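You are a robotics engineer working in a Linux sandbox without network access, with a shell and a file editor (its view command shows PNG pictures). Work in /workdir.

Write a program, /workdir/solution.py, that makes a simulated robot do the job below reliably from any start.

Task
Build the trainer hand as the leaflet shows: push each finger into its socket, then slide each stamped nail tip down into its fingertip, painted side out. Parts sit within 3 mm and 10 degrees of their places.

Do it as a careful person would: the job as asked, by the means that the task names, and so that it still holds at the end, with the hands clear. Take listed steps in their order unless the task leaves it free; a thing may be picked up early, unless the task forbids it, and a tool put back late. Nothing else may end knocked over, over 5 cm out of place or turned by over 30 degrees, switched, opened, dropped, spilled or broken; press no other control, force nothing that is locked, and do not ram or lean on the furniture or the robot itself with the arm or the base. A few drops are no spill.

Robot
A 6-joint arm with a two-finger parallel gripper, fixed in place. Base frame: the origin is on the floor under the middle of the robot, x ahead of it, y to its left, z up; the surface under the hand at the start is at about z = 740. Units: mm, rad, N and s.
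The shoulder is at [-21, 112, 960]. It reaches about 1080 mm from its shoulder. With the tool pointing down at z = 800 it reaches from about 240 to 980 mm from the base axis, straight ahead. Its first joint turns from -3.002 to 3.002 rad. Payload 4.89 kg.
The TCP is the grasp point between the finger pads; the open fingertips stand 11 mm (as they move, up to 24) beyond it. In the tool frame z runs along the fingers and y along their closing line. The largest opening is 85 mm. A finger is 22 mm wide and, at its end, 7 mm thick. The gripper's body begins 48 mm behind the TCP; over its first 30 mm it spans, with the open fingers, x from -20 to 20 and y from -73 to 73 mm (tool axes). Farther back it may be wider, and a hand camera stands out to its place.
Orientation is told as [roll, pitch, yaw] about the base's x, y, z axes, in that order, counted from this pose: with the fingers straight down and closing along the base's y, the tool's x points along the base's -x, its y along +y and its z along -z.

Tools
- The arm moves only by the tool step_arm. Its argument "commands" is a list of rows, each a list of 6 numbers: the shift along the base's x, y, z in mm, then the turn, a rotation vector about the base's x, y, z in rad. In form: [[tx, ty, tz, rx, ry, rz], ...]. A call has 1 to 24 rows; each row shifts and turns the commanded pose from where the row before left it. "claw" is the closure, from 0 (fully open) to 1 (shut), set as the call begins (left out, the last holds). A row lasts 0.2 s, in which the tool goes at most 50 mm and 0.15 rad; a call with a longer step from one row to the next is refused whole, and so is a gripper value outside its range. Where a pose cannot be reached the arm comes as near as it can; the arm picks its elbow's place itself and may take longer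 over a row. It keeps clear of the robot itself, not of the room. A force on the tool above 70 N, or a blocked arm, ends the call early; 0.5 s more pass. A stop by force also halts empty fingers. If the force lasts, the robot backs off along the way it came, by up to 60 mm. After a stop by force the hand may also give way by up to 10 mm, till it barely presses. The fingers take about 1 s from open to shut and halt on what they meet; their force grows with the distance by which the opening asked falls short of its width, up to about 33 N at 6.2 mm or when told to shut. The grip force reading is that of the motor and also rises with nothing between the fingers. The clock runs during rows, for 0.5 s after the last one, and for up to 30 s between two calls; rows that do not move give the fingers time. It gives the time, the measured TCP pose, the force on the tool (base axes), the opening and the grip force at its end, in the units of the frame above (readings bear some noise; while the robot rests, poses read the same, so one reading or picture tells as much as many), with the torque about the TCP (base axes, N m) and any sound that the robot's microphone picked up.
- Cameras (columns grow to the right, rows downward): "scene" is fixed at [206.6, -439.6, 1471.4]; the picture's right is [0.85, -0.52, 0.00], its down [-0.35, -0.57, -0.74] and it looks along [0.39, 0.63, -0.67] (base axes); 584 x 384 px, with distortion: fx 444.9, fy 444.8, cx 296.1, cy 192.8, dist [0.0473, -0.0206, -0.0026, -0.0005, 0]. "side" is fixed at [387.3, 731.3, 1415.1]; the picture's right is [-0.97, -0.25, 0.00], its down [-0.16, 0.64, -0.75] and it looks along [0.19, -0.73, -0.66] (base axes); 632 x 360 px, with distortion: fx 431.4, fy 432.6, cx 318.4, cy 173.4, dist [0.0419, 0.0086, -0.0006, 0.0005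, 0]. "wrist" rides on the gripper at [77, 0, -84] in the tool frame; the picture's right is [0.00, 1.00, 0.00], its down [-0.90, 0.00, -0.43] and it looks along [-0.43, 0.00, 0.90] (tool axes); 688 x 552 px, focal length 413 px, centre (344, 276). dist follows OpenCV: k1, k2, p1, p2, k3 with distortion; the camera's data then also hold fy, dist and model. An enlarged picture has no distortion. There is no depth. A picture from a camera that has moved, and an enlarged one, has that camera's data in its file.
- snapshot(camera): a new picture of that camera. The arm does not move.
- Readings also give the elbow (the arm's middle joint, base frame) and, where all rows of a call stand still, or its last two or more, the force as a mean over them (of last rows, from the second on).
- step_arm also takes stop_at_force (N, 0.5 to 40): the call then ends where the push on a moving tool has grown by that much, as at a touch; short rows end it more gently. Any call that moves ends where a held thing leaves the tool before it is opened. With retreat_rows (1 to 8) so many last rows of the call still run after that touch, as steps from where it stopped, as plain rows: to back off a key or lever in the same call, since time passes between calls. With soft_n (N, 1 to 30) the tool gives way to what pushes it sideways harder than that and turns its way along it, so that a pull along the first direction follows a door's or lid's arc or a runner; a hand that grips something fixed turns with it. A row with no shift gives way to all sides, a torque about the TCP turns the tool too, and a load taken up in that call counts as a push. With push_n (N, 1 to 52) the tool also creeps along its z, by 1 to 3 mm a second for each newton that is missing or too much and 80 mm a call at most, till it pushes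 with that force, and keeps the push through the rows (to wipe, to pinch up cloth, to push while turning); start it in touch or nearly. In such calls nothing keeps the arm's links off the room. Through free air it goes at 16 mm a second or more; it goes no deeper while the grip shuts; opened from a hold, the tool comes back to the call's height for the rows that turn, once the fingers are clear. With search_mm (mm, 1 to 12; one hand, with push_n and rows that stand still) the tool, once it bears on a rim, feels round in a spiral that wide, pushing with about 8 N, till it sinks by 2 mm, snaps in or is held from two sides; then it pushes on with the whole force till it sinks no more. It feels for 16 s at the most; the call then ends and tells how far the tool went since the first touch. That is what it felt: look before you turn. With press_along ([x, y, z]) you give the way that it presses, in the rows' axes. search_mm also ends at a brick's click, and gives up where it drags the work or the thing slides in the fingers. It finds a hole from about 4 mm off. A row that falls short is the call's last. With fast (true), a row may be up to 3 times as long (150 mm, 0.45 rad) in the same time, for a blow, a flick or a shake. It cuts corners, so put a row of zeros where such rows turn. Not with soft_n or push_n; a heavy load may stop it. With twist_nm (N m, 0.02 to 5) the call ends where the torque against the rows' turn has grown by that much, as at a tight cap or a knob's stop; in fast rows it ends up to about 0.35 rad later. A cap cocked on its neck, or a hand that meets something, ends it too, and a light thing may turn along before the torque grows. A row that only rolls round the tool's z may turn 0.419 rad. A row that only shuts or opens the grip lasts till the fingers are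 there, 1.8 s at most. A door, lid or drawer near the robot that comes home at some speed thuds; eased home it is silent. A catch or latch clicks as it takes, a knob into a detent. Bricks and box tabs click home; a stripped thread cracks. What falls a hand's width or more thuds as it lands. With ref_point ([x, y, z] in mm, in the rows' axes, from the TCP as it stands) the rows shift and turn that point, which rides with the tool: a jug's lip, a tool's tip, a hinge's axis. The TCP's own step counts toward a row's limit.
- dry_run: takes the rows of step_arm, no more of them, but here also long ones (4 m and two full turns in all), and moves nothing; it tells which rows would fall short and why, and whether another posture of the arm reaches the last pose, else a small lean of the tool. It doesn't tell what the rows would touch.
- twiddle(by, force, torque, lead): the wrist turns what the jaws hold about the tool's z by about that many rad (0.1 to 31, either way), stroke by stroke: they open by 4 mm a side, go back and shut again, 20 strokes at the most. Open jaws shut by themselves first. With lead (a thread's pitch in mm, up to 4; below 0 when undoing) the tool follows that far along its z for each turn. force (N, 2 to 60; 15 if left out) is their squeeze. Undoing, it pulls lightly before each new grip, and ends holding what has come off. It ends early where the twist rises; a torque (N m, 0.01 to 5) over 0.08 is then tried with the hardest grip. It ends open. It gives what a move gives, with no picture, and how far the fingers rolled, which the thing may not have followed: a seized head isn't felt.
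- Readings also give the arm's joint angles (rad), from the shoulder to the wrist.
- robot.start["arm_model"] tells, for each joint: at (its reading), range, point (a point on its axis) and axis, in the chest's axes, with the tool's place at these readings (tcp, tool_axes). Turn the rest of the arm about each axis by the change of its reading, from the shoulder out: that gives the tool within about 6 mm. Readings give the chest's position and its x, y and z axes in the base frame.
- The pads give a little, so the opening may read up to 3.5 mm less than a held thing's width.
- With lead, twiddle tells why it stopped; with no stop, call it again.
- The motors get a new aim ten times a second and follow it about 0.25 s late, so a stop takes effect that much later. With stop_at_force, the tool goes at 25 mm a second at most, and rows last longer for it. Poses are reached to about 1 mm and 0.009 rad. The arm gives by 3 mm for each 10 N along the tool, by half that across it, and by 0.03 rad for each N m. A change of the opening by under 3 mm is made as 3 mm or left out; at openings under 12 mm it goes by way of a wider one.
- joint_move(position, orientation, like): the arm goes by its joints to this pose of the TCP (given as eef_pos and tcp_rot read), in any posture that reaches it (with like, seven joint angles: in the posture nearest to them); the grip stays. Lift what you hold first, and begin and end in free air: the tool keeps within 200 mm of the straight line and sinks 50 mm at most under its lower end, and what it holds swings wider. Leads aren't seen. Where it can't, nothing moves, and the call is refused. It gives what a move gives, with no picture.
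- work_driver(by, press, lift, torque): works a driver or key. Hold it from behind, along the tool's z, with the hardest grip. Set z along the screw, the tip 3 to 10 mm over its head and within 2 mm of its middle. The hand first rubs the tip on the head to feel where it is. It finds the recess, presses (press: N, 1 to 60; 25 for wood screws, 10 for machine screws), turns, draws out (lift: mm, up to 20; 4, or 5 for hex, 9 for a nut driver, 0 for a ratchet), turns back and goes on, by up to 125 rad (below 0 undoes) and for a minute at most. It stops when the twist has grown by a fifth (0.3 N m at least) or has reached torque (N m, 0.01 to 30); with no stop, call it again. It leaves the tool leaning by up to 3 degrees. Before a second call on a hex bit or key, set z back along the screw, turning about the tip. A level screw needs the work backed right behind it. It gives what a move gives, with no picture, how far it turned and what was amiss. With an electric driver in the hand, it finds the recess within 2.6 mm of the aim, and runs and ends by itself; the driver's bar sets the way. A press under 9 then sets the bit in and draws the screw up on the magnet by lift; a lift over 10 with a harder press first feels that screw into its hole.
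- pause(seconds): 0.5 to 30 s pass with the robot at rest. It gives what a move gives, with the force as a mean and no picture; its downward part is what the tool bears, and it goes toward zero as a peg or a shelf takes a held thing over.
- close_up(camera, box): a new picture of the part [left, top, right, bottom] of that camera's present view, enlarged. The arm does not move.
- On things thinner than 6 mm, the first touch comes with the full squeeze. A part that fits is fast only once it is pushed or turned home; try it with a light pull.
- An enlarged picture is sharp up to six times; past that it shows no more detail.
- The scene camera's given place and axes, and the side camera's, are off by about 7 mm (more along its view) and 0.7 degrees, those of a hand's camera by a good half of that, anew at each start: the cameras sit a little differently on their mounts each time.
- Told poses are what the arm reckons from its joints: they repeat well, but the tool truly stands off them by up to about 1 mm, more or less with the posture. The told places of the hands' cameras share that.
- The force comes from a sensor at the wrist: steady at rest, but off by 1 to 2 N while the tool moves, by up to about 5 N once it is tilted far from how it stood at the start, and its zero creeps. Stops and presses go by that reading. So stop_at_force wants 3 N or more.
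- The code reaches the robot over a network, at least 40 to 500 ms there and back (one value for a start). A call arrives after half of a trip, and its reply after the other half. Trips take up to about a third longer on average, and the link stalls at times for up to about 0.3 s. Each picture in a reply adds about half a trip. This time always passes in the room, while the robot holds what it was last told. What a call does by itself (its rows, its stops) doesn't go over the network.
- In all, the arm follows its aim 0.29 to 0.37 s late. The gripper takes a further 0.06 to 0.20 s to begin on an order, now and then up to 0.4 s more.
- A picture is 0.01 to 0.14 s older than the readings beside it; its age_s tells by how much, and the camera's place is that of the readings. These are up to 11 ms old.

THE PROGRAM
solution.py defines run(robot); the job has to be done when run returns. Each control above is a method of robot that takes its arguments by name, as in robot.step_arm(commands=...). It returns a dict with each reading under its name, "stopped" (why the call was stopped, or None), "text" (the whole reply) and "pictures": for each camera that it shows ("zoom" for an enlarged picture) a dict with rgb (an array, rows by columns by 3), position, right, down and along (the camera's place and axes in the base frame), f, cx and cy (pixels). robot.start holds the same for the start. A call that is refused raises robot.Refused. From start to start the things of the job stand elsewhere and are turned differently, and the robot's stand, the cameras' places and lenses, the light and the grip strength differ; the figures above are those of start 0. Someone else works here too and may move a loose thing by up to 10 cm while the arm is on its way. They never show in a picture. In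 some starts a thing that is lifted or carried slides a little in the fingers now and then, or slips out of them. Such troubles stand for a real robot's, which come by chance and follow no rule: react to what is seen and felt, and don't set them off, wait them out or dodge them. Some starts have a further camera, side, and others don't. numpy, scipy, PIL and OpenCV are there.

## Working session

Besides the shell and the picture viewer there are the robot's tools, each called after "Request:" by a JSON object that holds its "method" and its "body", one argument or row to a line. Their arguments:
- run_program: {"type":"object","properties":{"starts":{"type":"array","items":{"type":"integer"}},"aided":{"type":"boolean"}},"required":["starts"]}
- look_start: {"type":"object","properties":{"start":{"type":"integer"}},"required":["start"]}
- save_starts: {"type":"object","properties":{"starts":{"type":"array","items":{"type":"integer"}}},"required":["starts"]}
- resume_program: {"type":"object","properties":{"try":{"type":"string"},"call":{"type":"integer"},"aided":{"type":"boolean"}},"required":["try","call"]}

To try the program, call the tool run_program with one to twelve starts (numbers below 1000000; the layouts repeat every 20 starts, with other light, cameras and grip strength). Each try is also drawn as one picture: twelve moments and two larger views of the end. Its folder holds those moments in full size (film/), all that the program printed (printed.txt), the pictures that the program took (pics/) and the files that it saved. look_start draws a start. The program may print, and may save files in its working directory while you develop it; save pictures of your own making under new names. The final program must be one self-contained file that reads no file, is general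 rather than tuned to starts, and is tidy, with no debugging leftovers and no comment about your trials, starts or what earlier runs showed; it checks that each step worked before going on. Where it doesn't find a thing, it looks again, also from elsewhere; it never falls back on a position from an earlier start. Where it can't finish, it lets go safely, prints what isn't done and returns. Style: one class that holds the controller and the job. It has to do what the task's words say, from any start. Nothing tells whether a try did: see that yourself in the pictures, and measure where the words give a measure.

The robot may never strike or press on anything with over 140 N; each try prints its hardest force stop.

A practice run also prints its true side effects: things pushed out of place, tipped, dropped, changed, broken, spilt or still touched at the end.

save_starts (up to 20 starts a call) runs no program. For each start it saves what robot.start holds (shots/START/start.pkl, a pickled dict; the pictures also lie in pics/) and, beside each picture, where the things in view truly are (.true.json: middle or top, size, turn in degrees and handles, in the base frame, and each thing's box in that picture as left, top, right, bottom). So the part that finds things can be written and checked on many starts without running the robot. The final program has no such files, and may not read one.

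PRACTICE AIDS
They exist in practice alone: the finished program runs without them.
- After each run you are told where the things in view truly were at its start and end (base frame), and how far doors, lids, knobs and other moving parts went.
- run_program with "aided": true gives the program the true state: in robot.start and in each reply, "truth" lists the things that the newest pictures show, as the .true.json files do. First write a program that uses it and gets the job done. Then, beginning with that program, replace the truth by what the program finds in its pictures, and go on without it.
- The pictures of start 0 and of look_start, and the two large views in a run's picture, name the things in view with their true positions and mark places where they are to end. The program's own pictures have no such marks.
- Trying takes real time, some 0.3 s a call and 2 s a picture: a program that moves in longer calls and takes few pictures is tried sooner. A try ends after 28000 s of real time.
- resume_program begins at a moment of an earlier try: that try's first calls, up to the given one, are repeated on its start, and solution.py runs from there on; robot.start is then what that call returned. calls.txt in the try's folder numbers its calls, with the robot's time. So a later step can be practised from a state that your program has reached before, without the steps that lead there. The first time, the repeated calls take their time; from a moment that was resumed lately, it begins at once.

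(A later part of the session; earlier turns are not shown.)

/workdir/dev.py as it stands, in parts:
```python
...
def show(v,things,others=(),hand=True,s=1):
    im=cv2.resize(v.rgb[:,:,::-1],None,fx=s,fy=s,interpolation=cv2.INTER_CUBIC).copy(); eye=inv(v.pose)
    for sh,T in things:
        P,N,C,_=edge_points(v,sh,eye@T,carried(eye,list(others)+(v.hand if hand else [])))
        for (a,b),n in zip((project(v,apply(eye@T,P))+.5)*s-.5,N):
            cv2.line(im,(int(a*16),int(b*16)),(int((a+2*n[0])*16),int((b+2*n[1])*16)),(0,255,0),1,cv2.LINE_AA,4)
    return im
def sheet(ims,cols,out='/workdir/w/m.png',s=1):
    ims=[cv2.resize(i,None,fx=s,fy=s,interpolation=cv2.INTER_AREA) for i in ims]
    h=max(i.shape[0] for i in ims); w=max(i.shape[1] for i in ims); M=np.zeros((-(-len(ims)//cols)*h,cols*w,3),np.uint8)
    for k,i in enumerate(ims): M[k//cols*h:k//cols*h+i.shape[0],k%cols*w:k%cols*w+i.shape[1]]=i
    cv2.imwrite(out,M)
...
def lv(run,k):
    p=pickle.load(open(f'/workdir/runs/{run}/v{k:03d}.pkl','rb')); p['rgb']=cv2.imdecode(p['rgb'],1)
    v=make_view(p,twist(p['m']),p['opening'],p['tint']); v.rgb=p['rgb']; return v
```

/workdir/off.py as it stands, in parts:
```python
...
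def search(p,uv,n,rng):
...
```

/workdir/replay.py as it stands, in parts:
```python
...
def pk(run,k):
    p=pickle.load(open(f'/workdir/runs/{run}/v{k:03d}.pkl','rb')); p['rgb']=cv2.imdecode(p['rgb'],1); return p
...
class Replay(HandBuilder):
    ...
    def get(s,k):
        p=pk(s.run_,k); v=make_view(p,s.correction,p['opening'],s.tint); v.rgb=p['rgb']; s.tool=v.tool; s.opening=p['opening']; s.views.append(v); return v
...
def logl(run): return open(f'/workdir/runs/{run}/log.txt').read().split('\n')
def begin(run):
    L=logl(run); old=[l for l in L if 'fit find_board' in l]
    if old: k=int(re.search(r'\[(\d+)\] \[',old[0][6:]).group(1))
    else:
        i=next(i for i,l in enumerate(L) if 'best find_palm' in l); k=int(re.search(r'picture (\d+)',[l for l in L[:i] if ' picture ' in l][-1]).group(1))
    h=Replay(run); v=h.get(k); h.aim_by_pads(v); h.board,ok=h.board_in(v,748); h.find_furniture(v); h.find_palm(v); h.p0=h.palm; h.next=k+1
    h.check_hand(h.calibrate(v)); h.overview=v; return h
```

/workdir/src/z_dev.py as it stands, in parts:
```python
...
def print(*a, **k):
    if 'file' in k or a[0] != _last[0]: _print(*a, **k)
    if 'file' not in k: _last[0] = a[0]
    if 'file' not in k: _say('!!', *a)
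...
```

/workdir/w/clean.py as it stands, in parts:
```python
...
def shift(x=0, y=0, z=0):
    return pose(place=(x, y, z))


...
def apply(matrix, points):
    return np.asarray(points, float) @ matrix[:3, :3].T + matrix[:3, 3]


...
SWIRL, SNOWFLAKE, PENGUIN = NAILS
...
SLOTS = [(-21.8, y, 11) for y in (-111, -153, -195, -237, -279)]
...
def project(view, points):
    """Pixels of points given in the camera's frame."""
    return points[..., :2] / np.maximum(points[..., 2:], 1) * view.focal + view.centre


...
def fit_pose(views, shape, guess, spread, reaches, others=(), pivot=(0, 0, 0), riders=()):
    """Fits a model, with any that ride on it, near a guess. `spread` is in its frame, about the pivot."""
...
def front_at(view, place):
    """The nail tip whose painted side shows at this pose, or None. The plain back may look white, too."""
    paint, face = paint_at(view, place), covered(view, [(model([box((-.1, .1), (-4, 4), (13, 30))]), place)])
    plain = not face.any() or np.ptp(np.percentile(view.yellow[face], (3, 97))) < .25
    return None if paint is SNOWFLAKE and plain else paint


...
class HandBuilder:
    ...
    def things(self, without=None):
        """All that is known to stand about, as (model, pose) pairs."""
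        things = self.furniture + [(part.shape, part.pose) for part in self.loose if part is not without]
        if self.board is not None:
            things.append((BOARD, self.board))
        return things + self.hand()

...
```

```bash
cd /workdir && awk '{t=substr($1,2)+0; if(t>=704&&t<=782)print}' runs/028_start42/log.txt | cut -c1-190 | grep -v "check_hand" | head -70; ls runs/028_start42 | head -20; cat dev.py | head -40; cat src/z_dev.py
```

```text
[704] picture 12 look [ 697.26 -183.82  883.66]
[704]    best lying_part teal penguin nail tip [ 598.82 -106.87  751.13] 0.72
[704]    fit lying_part teal penguin nail tip [11, 12] [-0.07 -0.01 -0.04  0.01 -0.36] 0.73 44
[704] !! Setback: there is no room to stand the teal penguin nail tip up
[710] picture 13 look [ 570.7  127.4 1152.8]
[710]    fit board_in  [13] [ 0.76  0.08 -0.04] 0.75 868
[713] picture 14 look [ 540.52  135.18 1027.92]
[713]    fit measure_palm  [14] [ 0.17  0.31 -0.31  0.09] 0.57 152
[713]    best fit_in_hole medium finger [594.35 161.74 831.39] 0.58
[713]    best fit_in_hole thumb [594.25 192.34 797.19] 0.57
[713]    best fit_in_hole long finger [594.43 136.31 831.8 ] 0.61
[713]    best fit_in_hole medium finger [594.54 110.57 831.24] 0.57
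[713]    best fit_in_hole little finger [594.53  85.11 831.25] 0.59
[713]    best fit_in_hole blue swirl nail tip [589.24 161.67 901.26] 0.86
[718] picture 15 look [459.39 -67.38 893.59]
[718]    best fit_in_hole blue swirl nail tip [572.43 -66.19 746.81] 0.78
[718]    best fit_in_hole blue swirl nail tip [ 572.61 -150.33  746.71] 0.73
[724] picture 16 look [698.35 -95.72 893.15]
[726] picture 17 look [ 696.71 -184.2   882.72]
[726]    best lying_part white snowflake nail tip [ 598.67 -106.7   750.41] 0.72
[726]    fit lying_part white snowflake nail tip [16, 17] [-0.13 -0.01 -0.   -0.01 -0.5 ] 0.72 51
[730] picture 18 look [ 620.87    7.8  1063.5 ]
[734] picture 19 look [ 620.98  308.25 1062.67]
[738] picture 20 look [ 411.59    7.86 1062.89]
[742] picture 21 look [ 410.63  307.35 1063.34]
[746] picture 22 look [ 761.77  -21.46 1063.45]
[749] picture 23 look [ 760.97  278.01 1062.57]
[753] picture 24 look [ 570.81  488.23 1063.26]
[758] picture 25 look [ 570.81 -203.42 1063.41]
[758] survey [594.09 127.76 747.71] 0.1 [594.42 123.43 747.41] 0.1 [('white ', [16.0, -222.0, 1.0], 48, 1, 1.0)] missing ['teal p']
[758] !! Setback: no teal penguin nail tip is to be seen
[764] picture 26 look [ 571.59  128.04 1153.09]
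[764]    fit board_in  [26] [ 0.77  0.05 -0.09] 0.74 853
[766] picture 27 look [ 540.81  135.28 1028.31]
[766]    fit measure_palm  [27] [ 0.29 -0.   -0.12 -0.01] 0.56 146
[766]    best fit_in_hole medium finger [594.64 161.92 831.67] 0.58
[766]    best fit_in_hole thumb [594.54 192.51 797.42] 0.55
[766]    best fit_in_hole long finger [594.63 136.44 832.01] 0.59
[766]    best fit_in_hole medium finger [594.73 110.72 831.45] 0.56
[766]    best fit_in_hole little finger [594.7   85.23 831.5 ] 0.55
[766]    best fit_in_hole blue swirl nail tip [589.51 161.84 901.48] 0.86
[772] picture 28 look [459.66 -66.6  892.86]
[772]    best fit_in_hole blue swirl nail tip [572.41 -24.01 747.43] 0.52
[772]    best fit_in_hole blue swirl nail tip [572.41 -24.01 747.43] 0.52
[772]    best fit_in_hole blue swirl nail tip [572.45 -66.   746.76] 0.81
[772]    best fit_in_hole blue swirl nail tip [ 572.59 -150.11  746.78] 0.75
[777] picture 29 look [696.92 -95.62 893.12]
[780] picture 30 look [ 697.01 -183.73  882.91]
[780]    best lying_part teal penguin nail tip [ 598.59 -107.    752.1 ] 0.74
[780]    fit lying_part teal penguin nail tip [29, 30] [ 0.08  0.01  0.01  0.06 -0.6 ] 0.74 55
[780] survey [594.11 128.32 747.71] 0.1 [594.65 123.58 747.59] 0.1 [('teal p', [16.0, -223.0, 3.0], 48, -1, 1.0)] missing []
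calls.txt
film
film.png
log.txt
o000.jpg
o001.jpg
o002.jpg
o003.jpg
o004.jpg
o005.jpg
o006.jpg
o007.jpg
o008.jpg
o009.jpg
o010.jpg
o011.jpg
o012.jpg
o013.jpg
o014.jpg
o015.jpg
import sys,pickle,time; sys.path.insert(0,'/workdir/src')
from a_geo import *
np.set_printoptions(precision=2,suppress=True,linewidth=170)
def ld(f,m=np.zeros(6),opening=None):
    p=pickle.load(open(f if f.endswith('.pkl') else f+'.pkl','rb')); v=make_view(p,twist(m),opening or p.get('opening',85.1)); v.rgb=p['rgb']; v.B=p.get('B'); return v
def show(v,things,others=(),hand=True,s=1):
    im=cv2.resize(v.rgb[:,:,::-1],None,fx=s,fy=s,interpolation=cv2.INTER_CUBIC).copy(); eye=inv(v.pose)
    for sh,T in things:
        P,N,C,_=edge_points(v,sh,eye@T,carried(eye,list(others)+(v.hand if hand else [])))
        for (a,b),n in zip((project(v,apply(eye@T,P))+.5)*s-.5,N):
            cv2.line(im,(int(a*16),int(b*16)),(int((a+2*n[0])*16),int((b+2*n[1])*16)),(0,255,0),1,cv2.LINE_AA,4)
    return im
def sheet(ims,cols,out='/workdir/w/m.png',s=1):
    ims=[cv2.resize(i,None,fx=s,fy=s,interpolation=cv2.INTER_AREA) for i in ims]
    h=max(i.shape[0] for i in ims); w=max(i.shape[1] for i in ims); M=np.zeros((-(-len(ims)//cols)*h,cols*w,3),np.uint8)
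    for k,i in enumerate(ims): M[k//cols*h:k//cols*h+i.shape[0],k%cols*w:k%cols*w+i.shape[1]]=i
    cv2.imwrite(out,M)
def resid(v,sh,M,blk=(),reach=.8):
    p,n,c,_=edge_points(v,sh,M,blk)
    if not len(p): return p,np.zeros(0),np.zeros(0),n
    s=apply(M,p); sc=v.focal/s[:,2]; st=np.maximum(reach*sc/16,.4)
    e,w=edge_evidence(v,project(v,s),n,c,st); pull=e**2*np.exp(-.5*(w/(reach*sc[:,None]))**2); b=pull.argmax(1); r=np.arange(len(p))
    return p,w[r,b]/sc,e[r,b],n
def lv(run,k):
    p=pickle.load(open(f'/workdir/runs/{run}/v{k:03d}.pkl','rb')); p['rgb']=cv2.imdecode(p['rgb'],1)
    v=make_view(p,twist(p['m']),p['opening'],p['tint']); v.rgb=p['rgb']; return v


# ======== development only ========
import pickle as _pk, time as _t, sys as _sys
_log = open('log.txt', 'w'); _views = []; _t0 = _t.time(); _B = []
np.set_printoptions(precision=2, suppress=True, linewidth=200)
def _say(*a): print(f'[{_B[0].reply["clock"]:.0f}]' if _B else '', *a, file=_log, flush=True)
_mv = make_view
def make_view(picture, correction, opening, tint=(0, 0)):
    v = _mv(picture, correction, opening, tint); v.id = len(_views); _views.append(v); v.rgb = picture['rgb']; v.marks = {}
    _pk.dump(dict(picture, opening=opening, m=untwist(correction), tint=tuple(tint), rgb=cv2.imencode('.png', picture['rgb'])[1]), open(f'v{v.id:03d}.pkl', 'wb'))
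    _say('picture', v.id, _sys._getframe(2).f_code.co_name, v.tool[:3, 3])
    for old in _views[:-12]:
        if hasattr(old, 'lab') and old.id not in _keep: _flush(old); del old.lab, old.red, old.yellow, old.light, old.rgb
    return v
_keep = set()
def _flush(v):
    im = v.rgb[:, :, ::-1].copy()
    for uv, ok in v.marks.values():
        for a, b in uv: cv2.circle(im, (int(a * 16), int(b * 16)), 12, (0, 255, 0) if ok else (0, 0, 255), -1, cv2.LINE_AA, 4)
    cv2.imwrite(f'o{v.id:03d}.jpg', im)
_best = best
def best(fits):
    r = _best(fits)
    if r.match > .3 and _sys._getframe(1).f_code.co_name not in ('standing_finger', 'find_palm'): _say('   best', _sys._getframe(1).f_code.co_name, getattr(getattr(r, 'shape', 0), 'name', ''), r.pose[:3, 3], round(float(r.match), 2))
    return r
_fe = fit_edges
def fit_edges(items, placing, spread, reaches):
    r = _fe(items, placing, spread, reaches)
    f = _sys._getframe(1)
    while f.f_code.co_name in ('fit_pose', '<genexpr>', 'fit', 'best'):
        many = many or f.f_code.co_name == '<genexpr>' if 'many' in dir() else f.f_code.co_name == '<genexpr>'
        f = f.f_back
    who = f.f_code.co_name
    if 'many' in dir() and many or who == 'fit_in_hole': return r
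    _say('   fit', who, getattr(items[0][1], 'name', ''), sorted({i[0].id for i in items}), r.values * np.where(np.array(spread) < .19, 57.3, 1) if who != 'check_grip' else r.values * [1, 1, 1, 57.3, 57.3, 57.3], round(float(r.match), 2), round(max(-999, float(r.support))))
    for k, ((v, sh, bl), M) in enumerate(zip(items, placing(r.values)) if who != 'check_grip' else []):
        P = edge_points(v, sh, M, bl)[0]
        v.marks[who, k, len(v.marks) if who.startswith(('stand', 'survey')) else 0] = project(v, apply(M, P))[::2], r.match > GOOD
    return r
def _wrap(name, after):
    old = getattr(HandBuilder, name)
    def new(self, *a, **k):
        r = old(self, *a, **k); after(self, r, *a, **k); return r
    setattr(HandBuilder, name, new)
_wrap('feel', lambda s, r, way, strides, force: _say('   feel', force, s.reply['stopped'], s.tool[:3, 3], s.reply['wrist_force'], s.opening, 'foot', (s.tool @ s.held.grip)[:3, 3] if s.held else ''))
_wrap('grasp', lambda s, r, part, tool, width: _say('grasped', part.shape.name, s.opening, round(width, 1), (inv(tool) @ s.tool)[:3, 3]))
_wrap('plan_drag', lambda s, r, part: _say('drag', r[0][:3, 3], r[0][:3, 2], r[0][:3, 1], r[1][:3, 3]))
_wrap('push_home', lambda s, r, seat: _say('pushed', s.off_seat(seat)))
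_wrap('enter', lambda s, r, seat, depth, least=5: _say('insert', r, seat[:3, 3], (s.tool @ s.held.grip)[:3, 3] - seat[:3, 3]))
_st = HandBuilder.note
def _note(s, reply):
    _st(s, reply)
    if 'push' in str(reply.get('text'))[:300] or _sys._getframe(2).f_code.co_name == 'drag': _say('   text', s.tool[:3, 3], reply.get('wrist_force'), str(reply.get('text'))[:200].replace('\n', ' '))
    if reply.get('stopped') and 'changed by as much' not in reply['stopped']: _say('STOP', reply['stopped'][:90], s.tool[:3, 3], s.opening, reply['wrist_force'])
HandBuilder.note = _note
_cg = HandBuilder.check_grip
def _check(s, view):
    g = s.held.grip; _keep.discard(-1)
    try: _cg(s, view)
    finally:
        P = shift(z=fingertip(s.opening) - 8); d = untwist(inv(P) @ s.held.grip @ inv(g) @ P) * [1, 1, 1, 57.3, 57.3, 57.3]
        _say('   grip', 'SLID' if norm(d) > 2.5 else '', d)
        view.marks['grip'] = project(view, apply(inv(view.pose) @ view.tool @ s.held.grip, edge_points(view, s.held.shape, inv(view.pose) @ view.tool @ s.held.grip, carried(inv(view.pose), view.hand))[0]))[::2], True
HandBuilder.check_grip = _check
_wrap('find_board', lambda s, r: _keep.add(r.id))
_wrap('recover', lambda s, r: _say('survey', s.board[:3, 3], round(s.board_yaw(), 1), s.palm[:3, 3], round(heading(s.palm[:, 0]), 1), [(p.shape.name[:6], apply(inv(s.board) @ p.pose, (0, 0, p.shape.waist)).round().tolist(), round(heading(p.pose[:, 2])), round(np.degrees(np.arcsin(p.pose[2, 2]))), round(p.pose[2, 0], 1).item()) for p in s.loose if p.pose[2, 2] < .99], 'missing', [k.name[:6] for k in s.missing(FINGERS + NAILS)]))
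_wrap('fit_part', lambda s, r, place, shape: _say('== DONE', place, shape.name))
_print = print; _last = ['']
def print(*a, **k):
    if 'file' in k or a[0] != _last[0]: _print(*a, **k)
    if 'file' not in k: _last[0] = a[0]
    if 'file' not in k: _say('!!', *a)
def run(robot):
    if 'arm_model' not in robot.start:
        robot.start = dict(robot.step_arm(commands=[[0] * 6]), arm_model={'point': [[60, 0, 0]]})
    b = HandBuilder(robot); _B.append(b)
    if _STATE:
        b.correction, b.board, b.palm = map(np.array, _STATE); b.calibrated = True
        for place, shape in JOB[:_SEED]: b.seated[place, shape.nail] = shape, inv(b.palm) @ b.seat_of(place, shape)
    try: b.run()
    finally:
        for v in _views:
            if hasattr(v, 'rgb'): _flush(v)
        _print('clock', b.reply['clock'], 'real', round(_t.time() - _t0), 'cpu', round(_t.process_time()), 'pictures', len(_views))
```

```bash
cd /workdir && python -c "
from dev import *
sheet([lv('028_start42',k).rgb[:,:,::-1] for k in (15,28,16,29)],2)
"; grep -n "rack\|z *92\|white" runs/025_start42/log.txt | head -20 | cut -c1-170
```

```text
72:[130] picture 16 rack [558.57 369.18 842.26]
75:[130]    fit rack  [16] [1.88 0.47 0.09] 0.62 93
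150:[332] picture 34 rack [557.26 412.95 861.98]
153:[332]    fit rack  [34] [1.44 0.45 0.17] 0.62 120
246:[586]    best check_hand white snowflake nail tip [589.18 111.01 902.79] 0.13
275:[615]    best check_hand white snowflake nail tip [589.31 110.78 902.71] 0.1
304:[644]    best check_hand white snowflake nail tip [589.23 110.62 902.52] 0.13
338:[668]    best check_hand white snowflake nail tip [589.21 110.68 902.56] 0.09
367:[697]    best check_hand white snowflake nail tip [589.31 110.76 902.78] 0.12
396:[727]    best check_hand white snowflake nail tip [589.06 110.71 902.54] 0.12
426:[789]    fit take_upright white snowflake nail tip [83] [ 0.14  0.03  0.03 -0.51  1.55] 0.63 7
428:[796] grasped white snowflake nail tip 3.0 3.1 [ 0.16 -0.35 -0.24]
430:[802]    fit check_grip white snowflake nail tip [84] [-0.59 -0.04 -0.47  0.14 -0.07 -0.21] 0.73 4
438:[820]    fit fit_part white snowflake nail tip [85] [-0.05 -0.02  0.53  0.04  1.45] 0.83 13
439:[820] == DONE ring white snowflake nail tip
459:[850]    best check_hand white snowflake nail tip [589.16 111.11 902.41] 0.78
491:[880]    best check_hand white snowflake nail tip [589.21 111.25 902.43] 0.77
526:[910]    best check_hand white snowflake nail tip [589.24 111.2  902.39] 0.78
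558:[940]    best check_hand white snowflake nail tip [589.28 110.99 902.48] 0.78
590:[970]    best check_hand white snowflake nail tip [589.26 111.24 902.28] 0.78
```

View /workdir/w/m.png

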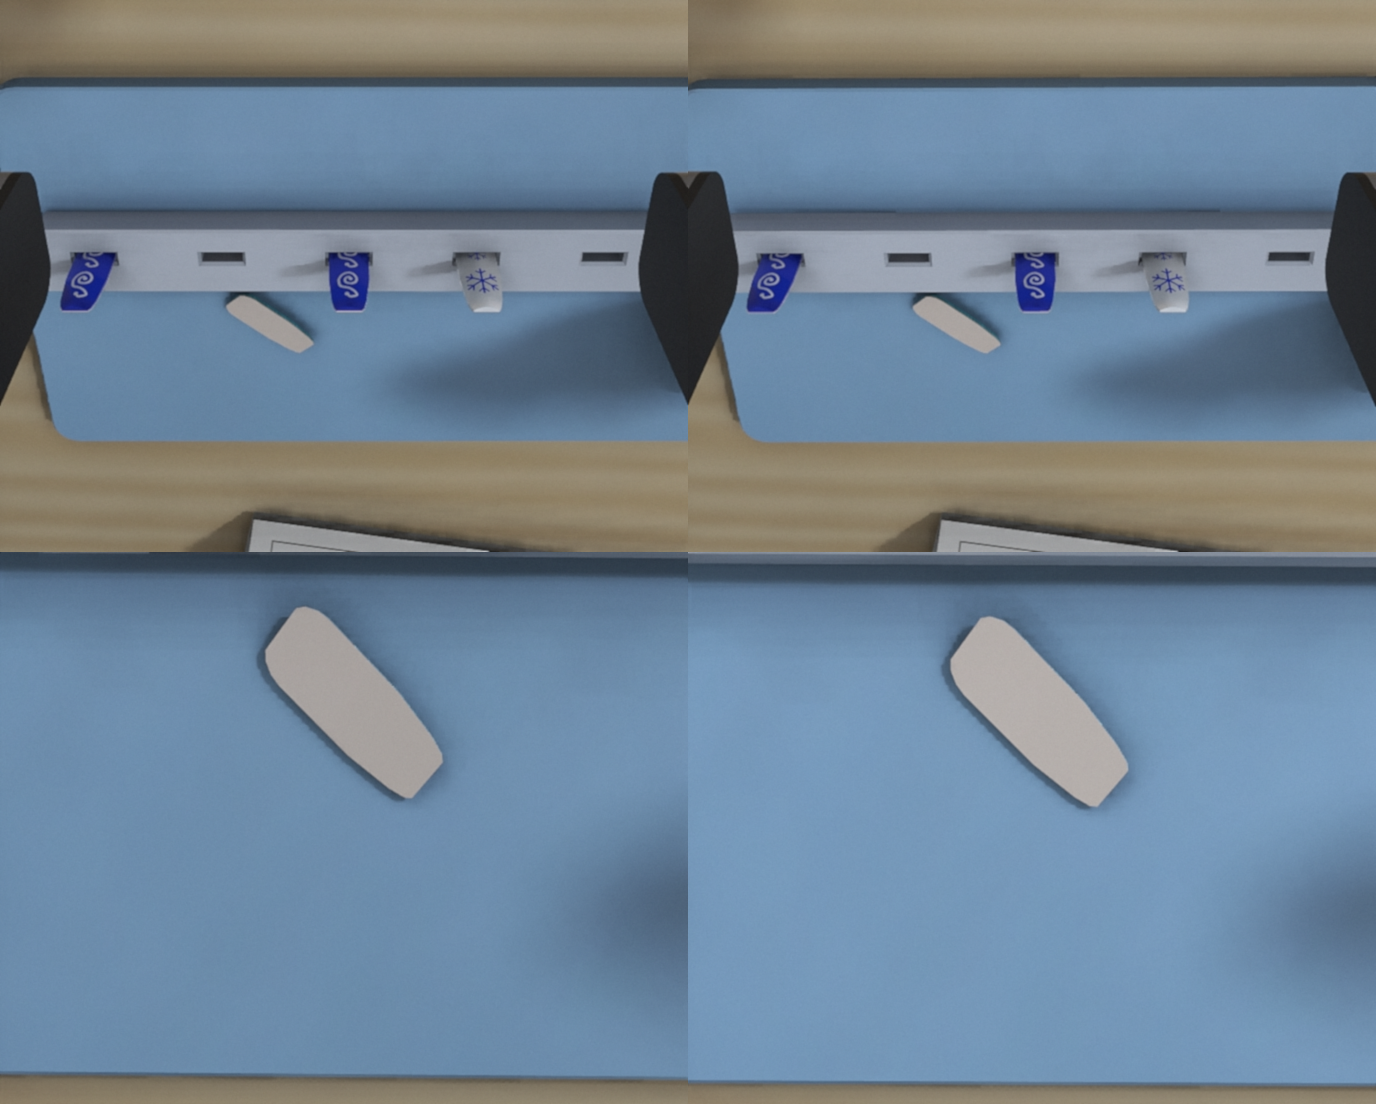

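```bash
cd /workdir && cat w/t16.py | head -50; cat replay.py; cat build.py; cat src/z_drop.py
```

```text
from t14 import *
import clean
# all slot checks over all runs: rack and hand
for run in sorted(os.listdir('/workdir/runs')):
  if not (sys.argv[1]<=run<sys.argv[2]): continue
  h=begin(run); L=logl(run); seen=set()
  for i,l in enumerate(L):
    d=re.search(r'DONE (\w+) (.*)',l)
    if d:
        place,shape=next(j for j in JOB if j[0]==d.group(1) and j[1].name==d.group(2)); h.seated[place,shape.nail]=shape,inv(h.palm)@h.seat_of(place,shape)
    m=re.match(r'\[(\d+)\] picture (\d+)',l)
    if not m: continue
    k=int(m.group(2))
    if 'best standing_nail' in L[i+1]:
        v=h.get(k); h.loose=[]; ps=[h.standing_nail(v,s,None) or h.standing_nail(v,s,Record(name='BACK')) for s in SLOTS]
        out=' '.join('-' if not p else p.shape.name[0]+(f'(askew {p.pose[:3,2]})' if p.pose[2,2]<.99 else f'+{p.pose[2,3]-h.board[2,3]:.1f}' if p.pose[2,3]-h.board[2,3]>.5 else '') for p in ps)
    elif 'fit measure_palm' in L[i+1]:
        h.next=k; h.loose=[]; h.check_hand(h.measure_palm())
        out=' '.join((p[0].upper() if not n else p[0]) for p,n in h.seated)+''.join(f' LOOSE {p.shape.name} {p.pose[:3,3]} {p.pose[:3,2]}' for p in h.loose)
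    else: continue
    if out not in seen: print(run,m.group(1),k,out,flush=True)
    seen.add(out)
import sys,re; sys.path.insert(0,'/workdir'); sys.path.insert(0,'/workdir/w')
from clean import *
import pickle,glob,time,os
np.set_printoptions(precision=2,suppress=True,linewidth=190)
def pk(run,k):
    p=pickle.load(open(f'/workdir/runs/{run}/v{k:03d}.pkl','rb')); p['rgb']=cv2.imdecode(p['rgb'],1); return p
class R:
    Refused=KeyError; start=pickle.load(open('/workdir/shots/0/start.pkl','rb'))
class Replay(HandBuilder):
    def __init__(s,run): super().__init__(R()); s.run_=run; s.next=0; s.views=[]
    def get(s,k):
        p=pk(s.run_,k); v=make_view(p,s.correction,p['opening'],s.tint); v.rgb=p['rgb']; s.tool=v.tool; s.opening=p['opening']; s.views.append(v); return v
    def picture(s,*a,**k): s.next+=1; return s.get(s.next-1)
    look=picture
    def move(s,*a,**k): pass
    travel=set_jaws=ease=move
def logl(run): return open(f'/workdir/runs/{run}/log.txt').read().split('\n')
def begin(run):
    L=logl(run); old=[l for l in L if 'fit find_board' in l]
    if old: k=int(re.search(r'\[(\d+)\] \[',old[0][6:]).group(1))
    else:
        i=next(i for i,l in enumerate(L) if 'best find_palm' in l); k=int(re.search(r'picture (\d+)',[l for l in L[:i] if ' picture ' in l][-1]).group(1))
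    h=Replay(run); v=h.get(k); h.aim_by_pads(v); h.board,ok=h.board_in(v,748); h.find_furniture(v); h.find_palm(v); h.p0=h.palm; h.next=k+1
    h.check_hand(h.calibrate(v)); h.overview=v; return h
import sys
s=open('/workdir/src/a_geo.py').read()+open('/workdir/src/b_job.py').read()
open('/workdir/w/clean.py','w').write(s)
if 'final' not in sys.argv:
    s+='\n_SEED = 0; _MOST = 9; _STATE = None\n'
    for a in sys.argv[1:]:
        if '=' in a: s+='_'+a+'\n'
        else:
            import replay; h=replay.begin(a); s+='_STATE = '+repr([x.tolist() for x in (h.correction,h.board,h.palm)])+'\n'
    s+=open('/workdir/src/z_dev.py').read()
    if any(a.startswith('EXP=') for a in sys.argv): s+=open('/workdir/src/z_exp.py').read()
    if any(a.startswith('PN=') for a in sys.argv): s+=open('/workdir/src/z_drop.py').read()
open('/workdir/solution.py','w').write(s); compile(s,'solution.py','exec')

_rng = np.random.default_rng(); _dropped = set(); _plan = {}
_step0 = HandBuilder.step
def _step(s, rows, **o):
    part = s.held
    if part and 'claw' not in o:
        if not hasattr(part, 'fate'):
            key = s.undone()[0][0], part.shape.nail
            part.fate = None
            if key not in _dropped and len(_dropped) < _MOST and _rng.random() < (_PN if part.shape.nail else _PF):
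                part.fate = _rng.choice([0, 1, 2, 3], p=[.4, .4, .1, .1]); part.key = key
        if part.fate is not None:
            part.fate -= 1
            if part.fate < 0:
                _dropped.add(part.key); part.fate = None
                moving = max(1, len(rows) - 2); k = int(_rng.integers(0, moving)) if moving > 1 else 1
                _step0(s, rows[:k], **o)
                s.held = None; at = (s.tool @ part.grip)[:3, 3]
                _step0(s, rows[k:k + 2] + [REST], claw=float(np.interp(s.opening + 9, OPENINGS, CLAWS)))
                _step0(s, [REST], claw=1.)
                _say('!! DROP', part.shape.name, apply(inv(s.board), at)); _print('DROP', part.shape.name[:6], apply(inv(s.board), at).round())
                raise RuntimeError('slip')
    return _step0(s, rows, **o)
HandBuilder.step = _step
```

```bash
cd /workdir && cat w/t14.py | head -30; cat > w/t20.py <<'E'
from t14 import *
from dev import show, sheet
h=begin('025_start42'); ims=[]
for k in (15,28):
    p=pk('028_start42',k); h.tint=np.array(p['tint']); h.run_='028_start42'; v=h.get(k)
    for b in ([594.09,127.76,747.71],[594.11,128.32,747.71],[593.84,127.98,747.71]):
        h.board[:3,3]=b; seat=h.board@shift(*SLOTS[1][:2])
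        fs=[fit_pose([v], SWIRL, shift(z=11 * share) @ seat, (.3, .6, 1, 0, .02 , .03), (4, 1.5, .8), h.things()) for share in (0,.3,.6)]
        print(k,[(f.values,round(f.match,2),round(f.support,1)) for f in fs], getattr(front_at(v,seat),'name',None))
    c=project(v,apply(inv(v.pose),seat[:3,3]+(0,0,20))).astype(int)
    for im in (show(v,[],s=6),show(v,[(SWIRL,fs[0].pose)],h.things(),s=6)): ims.append(im[(c[1]-45)*6:(c[1]+45)*6,(c[0]-45)*6:(c[0]+45)*6])
sheet(ims,2)
E
cd w && python t20.py
```

```text
import sys; sys.path.insert(0,'/workdir')
from replay import *
import dev
def pics(run,t0,t1):
    return [(int(m.group(2)),l) for l in logl(run) for m in [re.match(r'\[(\d+)\] picture (\d+)',l)] if m and t0<=int(m.group(1))<=t1]
def crop(v,p,mm,s=330):
    q=apply(inv(v.pose),p); u=project(v,q).astype(int); r=int(mm*v.focal/q[2]); im=cv2.copyMakeBorder(v.rgb[:,:,::-1],r,r,r,r,cv2.BORDER_CONSTANT)[max(0,u[1]):u[1]+2*r,max(0,u[0]):u[0]+2*r]
    return cv2.resize(im,(s,s),interpolation=cv2.INTER_CUBIC) if im.size else np.zeros((s,s,3),np.uint8)
if __name__=='__main__':
  ims=[]
  for run,t0,t1,p in [('025_start42',841,857,(560,-149,759)),('025_start48',597,610,(746,-186,756)),('025_start49',590,604,(643,-290,758))]:
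    h=begin(run); ks=[k for k,l in pics(run,t0,t1)]; print(ks)
    views=[h.get(k) for k in ks[-2:]]; ims+=[crop(v,np.array(p,float),40) for v in views]
    for slot in SLOTS:
        mouth=h.board@shift(*slot); things=h.things()
        found = best(fit_pose(views, SWIRL, mouth @ turn('XY', *lean) @ shift(z=-3), (1, 1.5, 2, .08, .08, .1), (5, 2, 1), things) for lean in product(range(-36, 37, 12), repeat=2))
        print(run,slot,round(found.match,2),[round(fit_pose([v],SWIRL,found.pose,(.1,.1,.1,0,0,0),(1,),things).match,2) for v in views],found.pose[:3,2])
  dev.sheet(ims,4)
15 [(array([-0.03, -0.08, -0.39, -0.01,  0.  ]), np.float64(0.25), np.float64(-8.6)), (array([ 0.01, -0.18,  0.04,  0.  , -0.  ]), np.float64(0.14), np.float64(-15.1)), (array([ 0.01, -0.21,  0.01,  0.  , -0.  ]), np.float64(0.17), np.float64(-15.5))] white snowflake nail tip
15 [(array([-0.06,  0.58, -0.28, -0.01,  0.  ]), np.float64(0.54), np.float64(3.6)), (array([-0.02,  0.3 , -0.03, -0.  ,  0.  ]), np.float64(0.19), np.float64(-12.7)), (array([-0.  , -0.05, -0.06,  0.  ,  0.  ]), np.float64(0.12), np.float64(-18.5))] white snowflake nail tip
15 [(array([-0.05,  0.81, -0.05, -0.01,  0.  ]), np.float64(0.52), np.float64(2.8)), (array([-0.01,  0.29,  0.07, -0.  ,  0.  ]), np.float64(0.14), np.float64(-15.1)), (array([-0.01, -0.25, -0.14, -0.  , -0.  ]), np.float64(0.15), np.float64(-16.5))] white snowflake nail tip
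28 [(array([-0.03, -0.02, -0.36, -0.  ,  0.  ]), np.float64(0.25), np.float64(-8.7)), (array([ 0.01, -0.16,  0.03,  0.  , -0.  ]), np.float64(0.13), np.float64(-15.4)), (array([ 0.01, -0.11,  0.01,  0.  ,  0.  ]), np.float64(0.16), np.float64(-16.3))] white snowflake nail tip
28 [(array([-0.06,  0.69, -0.27, -0.01, -0.  ]), np.float64(0.52), np.float64(3.0)), (array([-0.01,  0.29,  0.06, -0.  ,  0.  ]), np.float64(0.16), np.float64(-14.2)), (array([ 0.  , -0.02, -0.  , -0.  , -0.  ]), np.float64(0.12), np.float64(-18.5))] white snowflake nail tip
28 [(array([-0.05,  0.89, -0.05, -0.01,  0.  ]), np.float64(0.49), np.float64(1.7)), (array([ 0.01, -0.11,  0.01,  0.  , -0.  ]), np.float64(0.11), np.float64(-16.7)), (array([ 0.01, -0.23,  0.01,  0.  , -0.  ]), np.float64(0.15), np.float64(-16.5))] white snowflake nail tip
```

View /workdir/w/m.png

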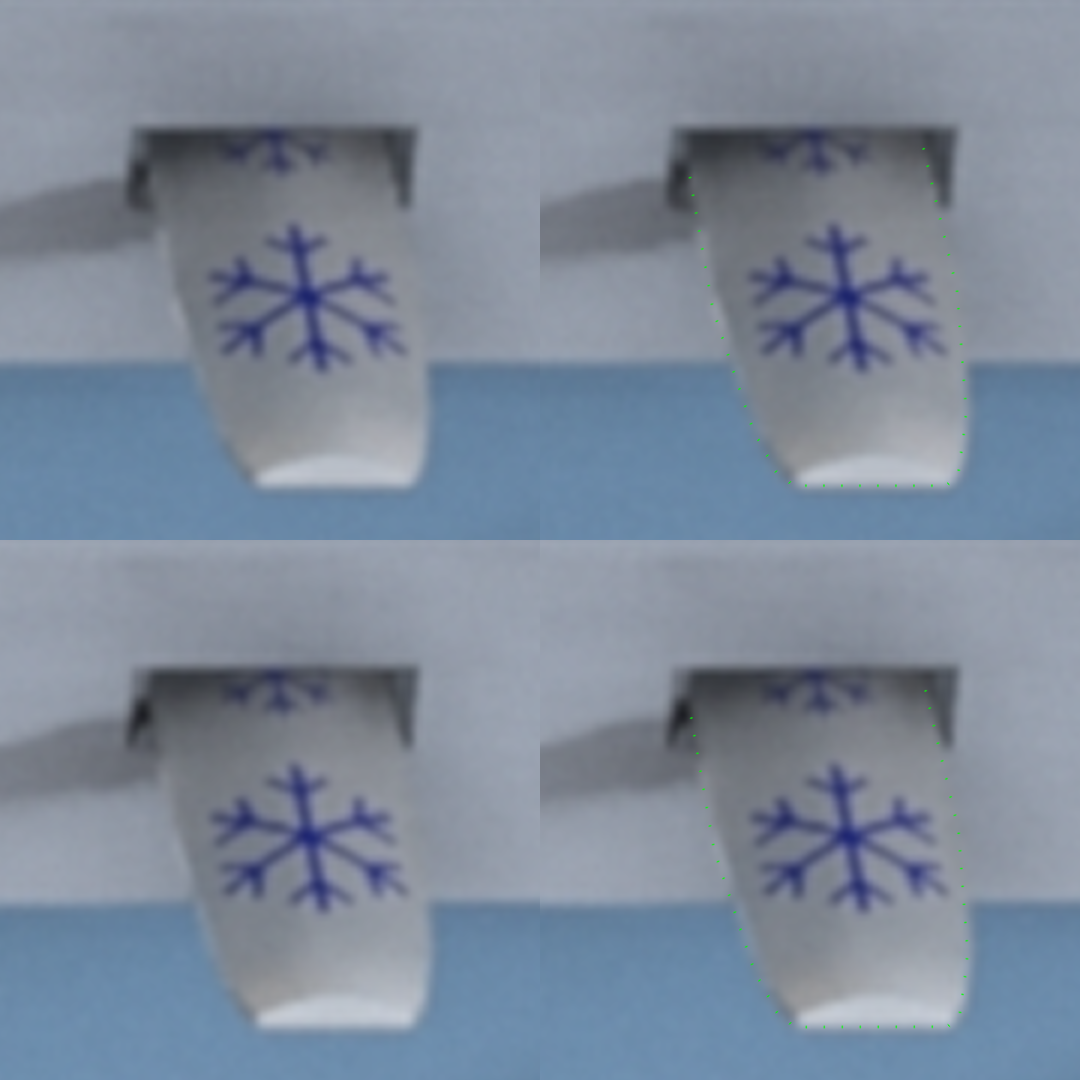

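```bash
cd /workdir && grep -h "fit take_upright white" runs/02*/log.txt runs/01[5-9]*/log.txt | awk '{print $(NF-1)}' | sort | tr '\n' ' '; echo; grep -h "fit check_grip white" runs/02*/log.txt runs/01[5-9]*/log.txt | awk '{print $(NF-1)}' | sort | tr '\n' ' '; echo;  grep -h "fit fit_part white" runs/02*/log.txt runs/01[5-9]*/log.txt | awk '{print $(NF-1)}' | sort | tr '\n' ' '; echo; grep -h "best standing_nail" runs/02*/log.txt | awk '$NF<0.6{print $NF}' | sort | uniq -c | tr '\n' ' '; ls runs | tr '\n' ' '
```

```text
0.19 0.27 0.32 0.48 0.5 0.5 0.51 0.51 0.51 0.51 0.54 0.54 0.54 0.55 0.55 0.57 0.59 0.59 0.6 0.6 0.6 0.61 0.61 0.63 0.65 0.65 0.65 0.68 0.68 0.69 0.7 
0.55 0.58 0.65 0.66 0.67 0.68 0.7 0.7 0.7 0.71 0.71 0.71 0.71 0.72 0.72 0.72 0.73 0.73 0.73 0.73 0.73 0.73 0.73 0.73 0.75 0.75 0.75 0.76 0.76 0.76 0.76 0.78 0.78 0.8 
0.55 0.68 0.71 0.74 0.74 0.75 0.76 0.76 0.77 0.77 0.78 0.8 0.8 0.81 0.81 0.82 0.82 0.82 0.82 0.83 0.83 0.83 0.84 0.84 0.85 0.86 
      2 0.02       8 0.03      28 0.04      43 0.05      56 0.06      41 0.07      42 0.08      17 0.09       8 0.1       8 0.11       3 0.14       2 0.15       2 0.16       2 0.22       4 0.24      10 0.25       4 0.26       4 0.27       2 0.52       2 0.53       1 0.54       6 0.55       5 0.56       5 0.57       6 0.58      12 0.59 002_start1 003_start3 004_start3 005_start3 006_start3 007_start3 008_start3 009_start3 010_start3 011_start11 011_start15 011_start17 011_start3 011_start6 011_start7 012_start3 013_start3 013_start6 014_start3 014_start6 015_start20 015_start21 015_start22 015_start24 015_start25 015_start27 015_start28 015_start29 015_start30 015_start31 016_start32 016_start33 016_start34 016_start35 017_start34 018_start34 019_start34 020_start34 021_start34 022_start34 023_start34 024_start36 024_start37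 024_start38 024_start39 024_start40 024_start41 024_start42 024_start43 025_start37 025_start42 025_start44 025_start45 025_start46 025_start47 025_start48 025_start49 026_start49 027_start49 028_start42 
```

```bash
cd /workdir && grep "fit take_upright white" runs/02*/log.txt runs/01[5-9]*/log.txt | awk '$(NF-1)<0.52' | cut -c1-170; cat > w/t21.py <<'E'
from t14 import *
from dev import show, sheet
ims=[]
for run in sorted(os.listdir('/workdir/runs')):
    if run<'015': continue
    for l in logl(run):
        m=re.search(r'fit take_upright white snowflake nail tip \[(\d+)\] .* ([\d.]+) -?\d+$',l)
        if m and float(m.group(2))<.52:
            im=cv2.imread(f'/workdir/runs/{run}/o{int(m.group(1)):03d}.jpg'); cv2.putText(im,run+' '+m.group(2),(10,40),0,1,(0,0,255),2); ims.append(im)
sheet(ims,4,s=.55)
E
cd w && python t21.py
```

```text
runs/024_start36/log.txt:[460]    fit take_upright white snowflake nail tip [41] [-0.19 -0.29 -0.03 -1.47 -0.04] 0.48 1
runs/024_start39/log.txt:[515]    fit take_upright white snowflake nail tip [55] [ 0.07 -0.24 -0.04 -1.55  0.52] 0.51 2
runs/024_start43/log.txt:[467]    fit take_upright white snowflake nail tip [43] [ 0.13 -0.01  0.01 -0.6  -0.43] 0.51 2
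runs/025_start46/log.txt:[820]    fit take_upright white snowflake nail tip [94] [ 0.01 -0.29 -0.03 -0.44 -0.54] 0.51 2
runs/025_start48/log.txt:[623]    fit take_upright white snowflake nail tip [66] [ 0.08 -0.04 -0.01  0.97 -0.45] 0.27 -8
runs/025_start48/log.txt:[720]    fit take_upright white snowflake nail tip [92] [-0.18  0.09 -0.    1.21 -1.31] 0.32 -6
runs/025_start48/log.txt:[749]    fit take_upright white snowflake nail tip [97] [ 0.13 -0.07 -0.01  2.1  -0.01] 0.19 -12
runs/015_start30/log.txt:[390]    fit take_upright white snowflake nail tip [39] [-0.15 -0.1  -0.02 -1.38  0.27] 0.5 1
runs/016_start32/log.txt:[511]    fit take_upright white snowflake nail tip [44] [-0.11 -0.07  0.01 -0.43 -0.54] 0.5 2
runs/016_start33/log.txt:[519]    fit take_upright white snowflake nail tip [45] [-0.45 -0.02 -0.   -1.5   0.33] 0.51 2
```

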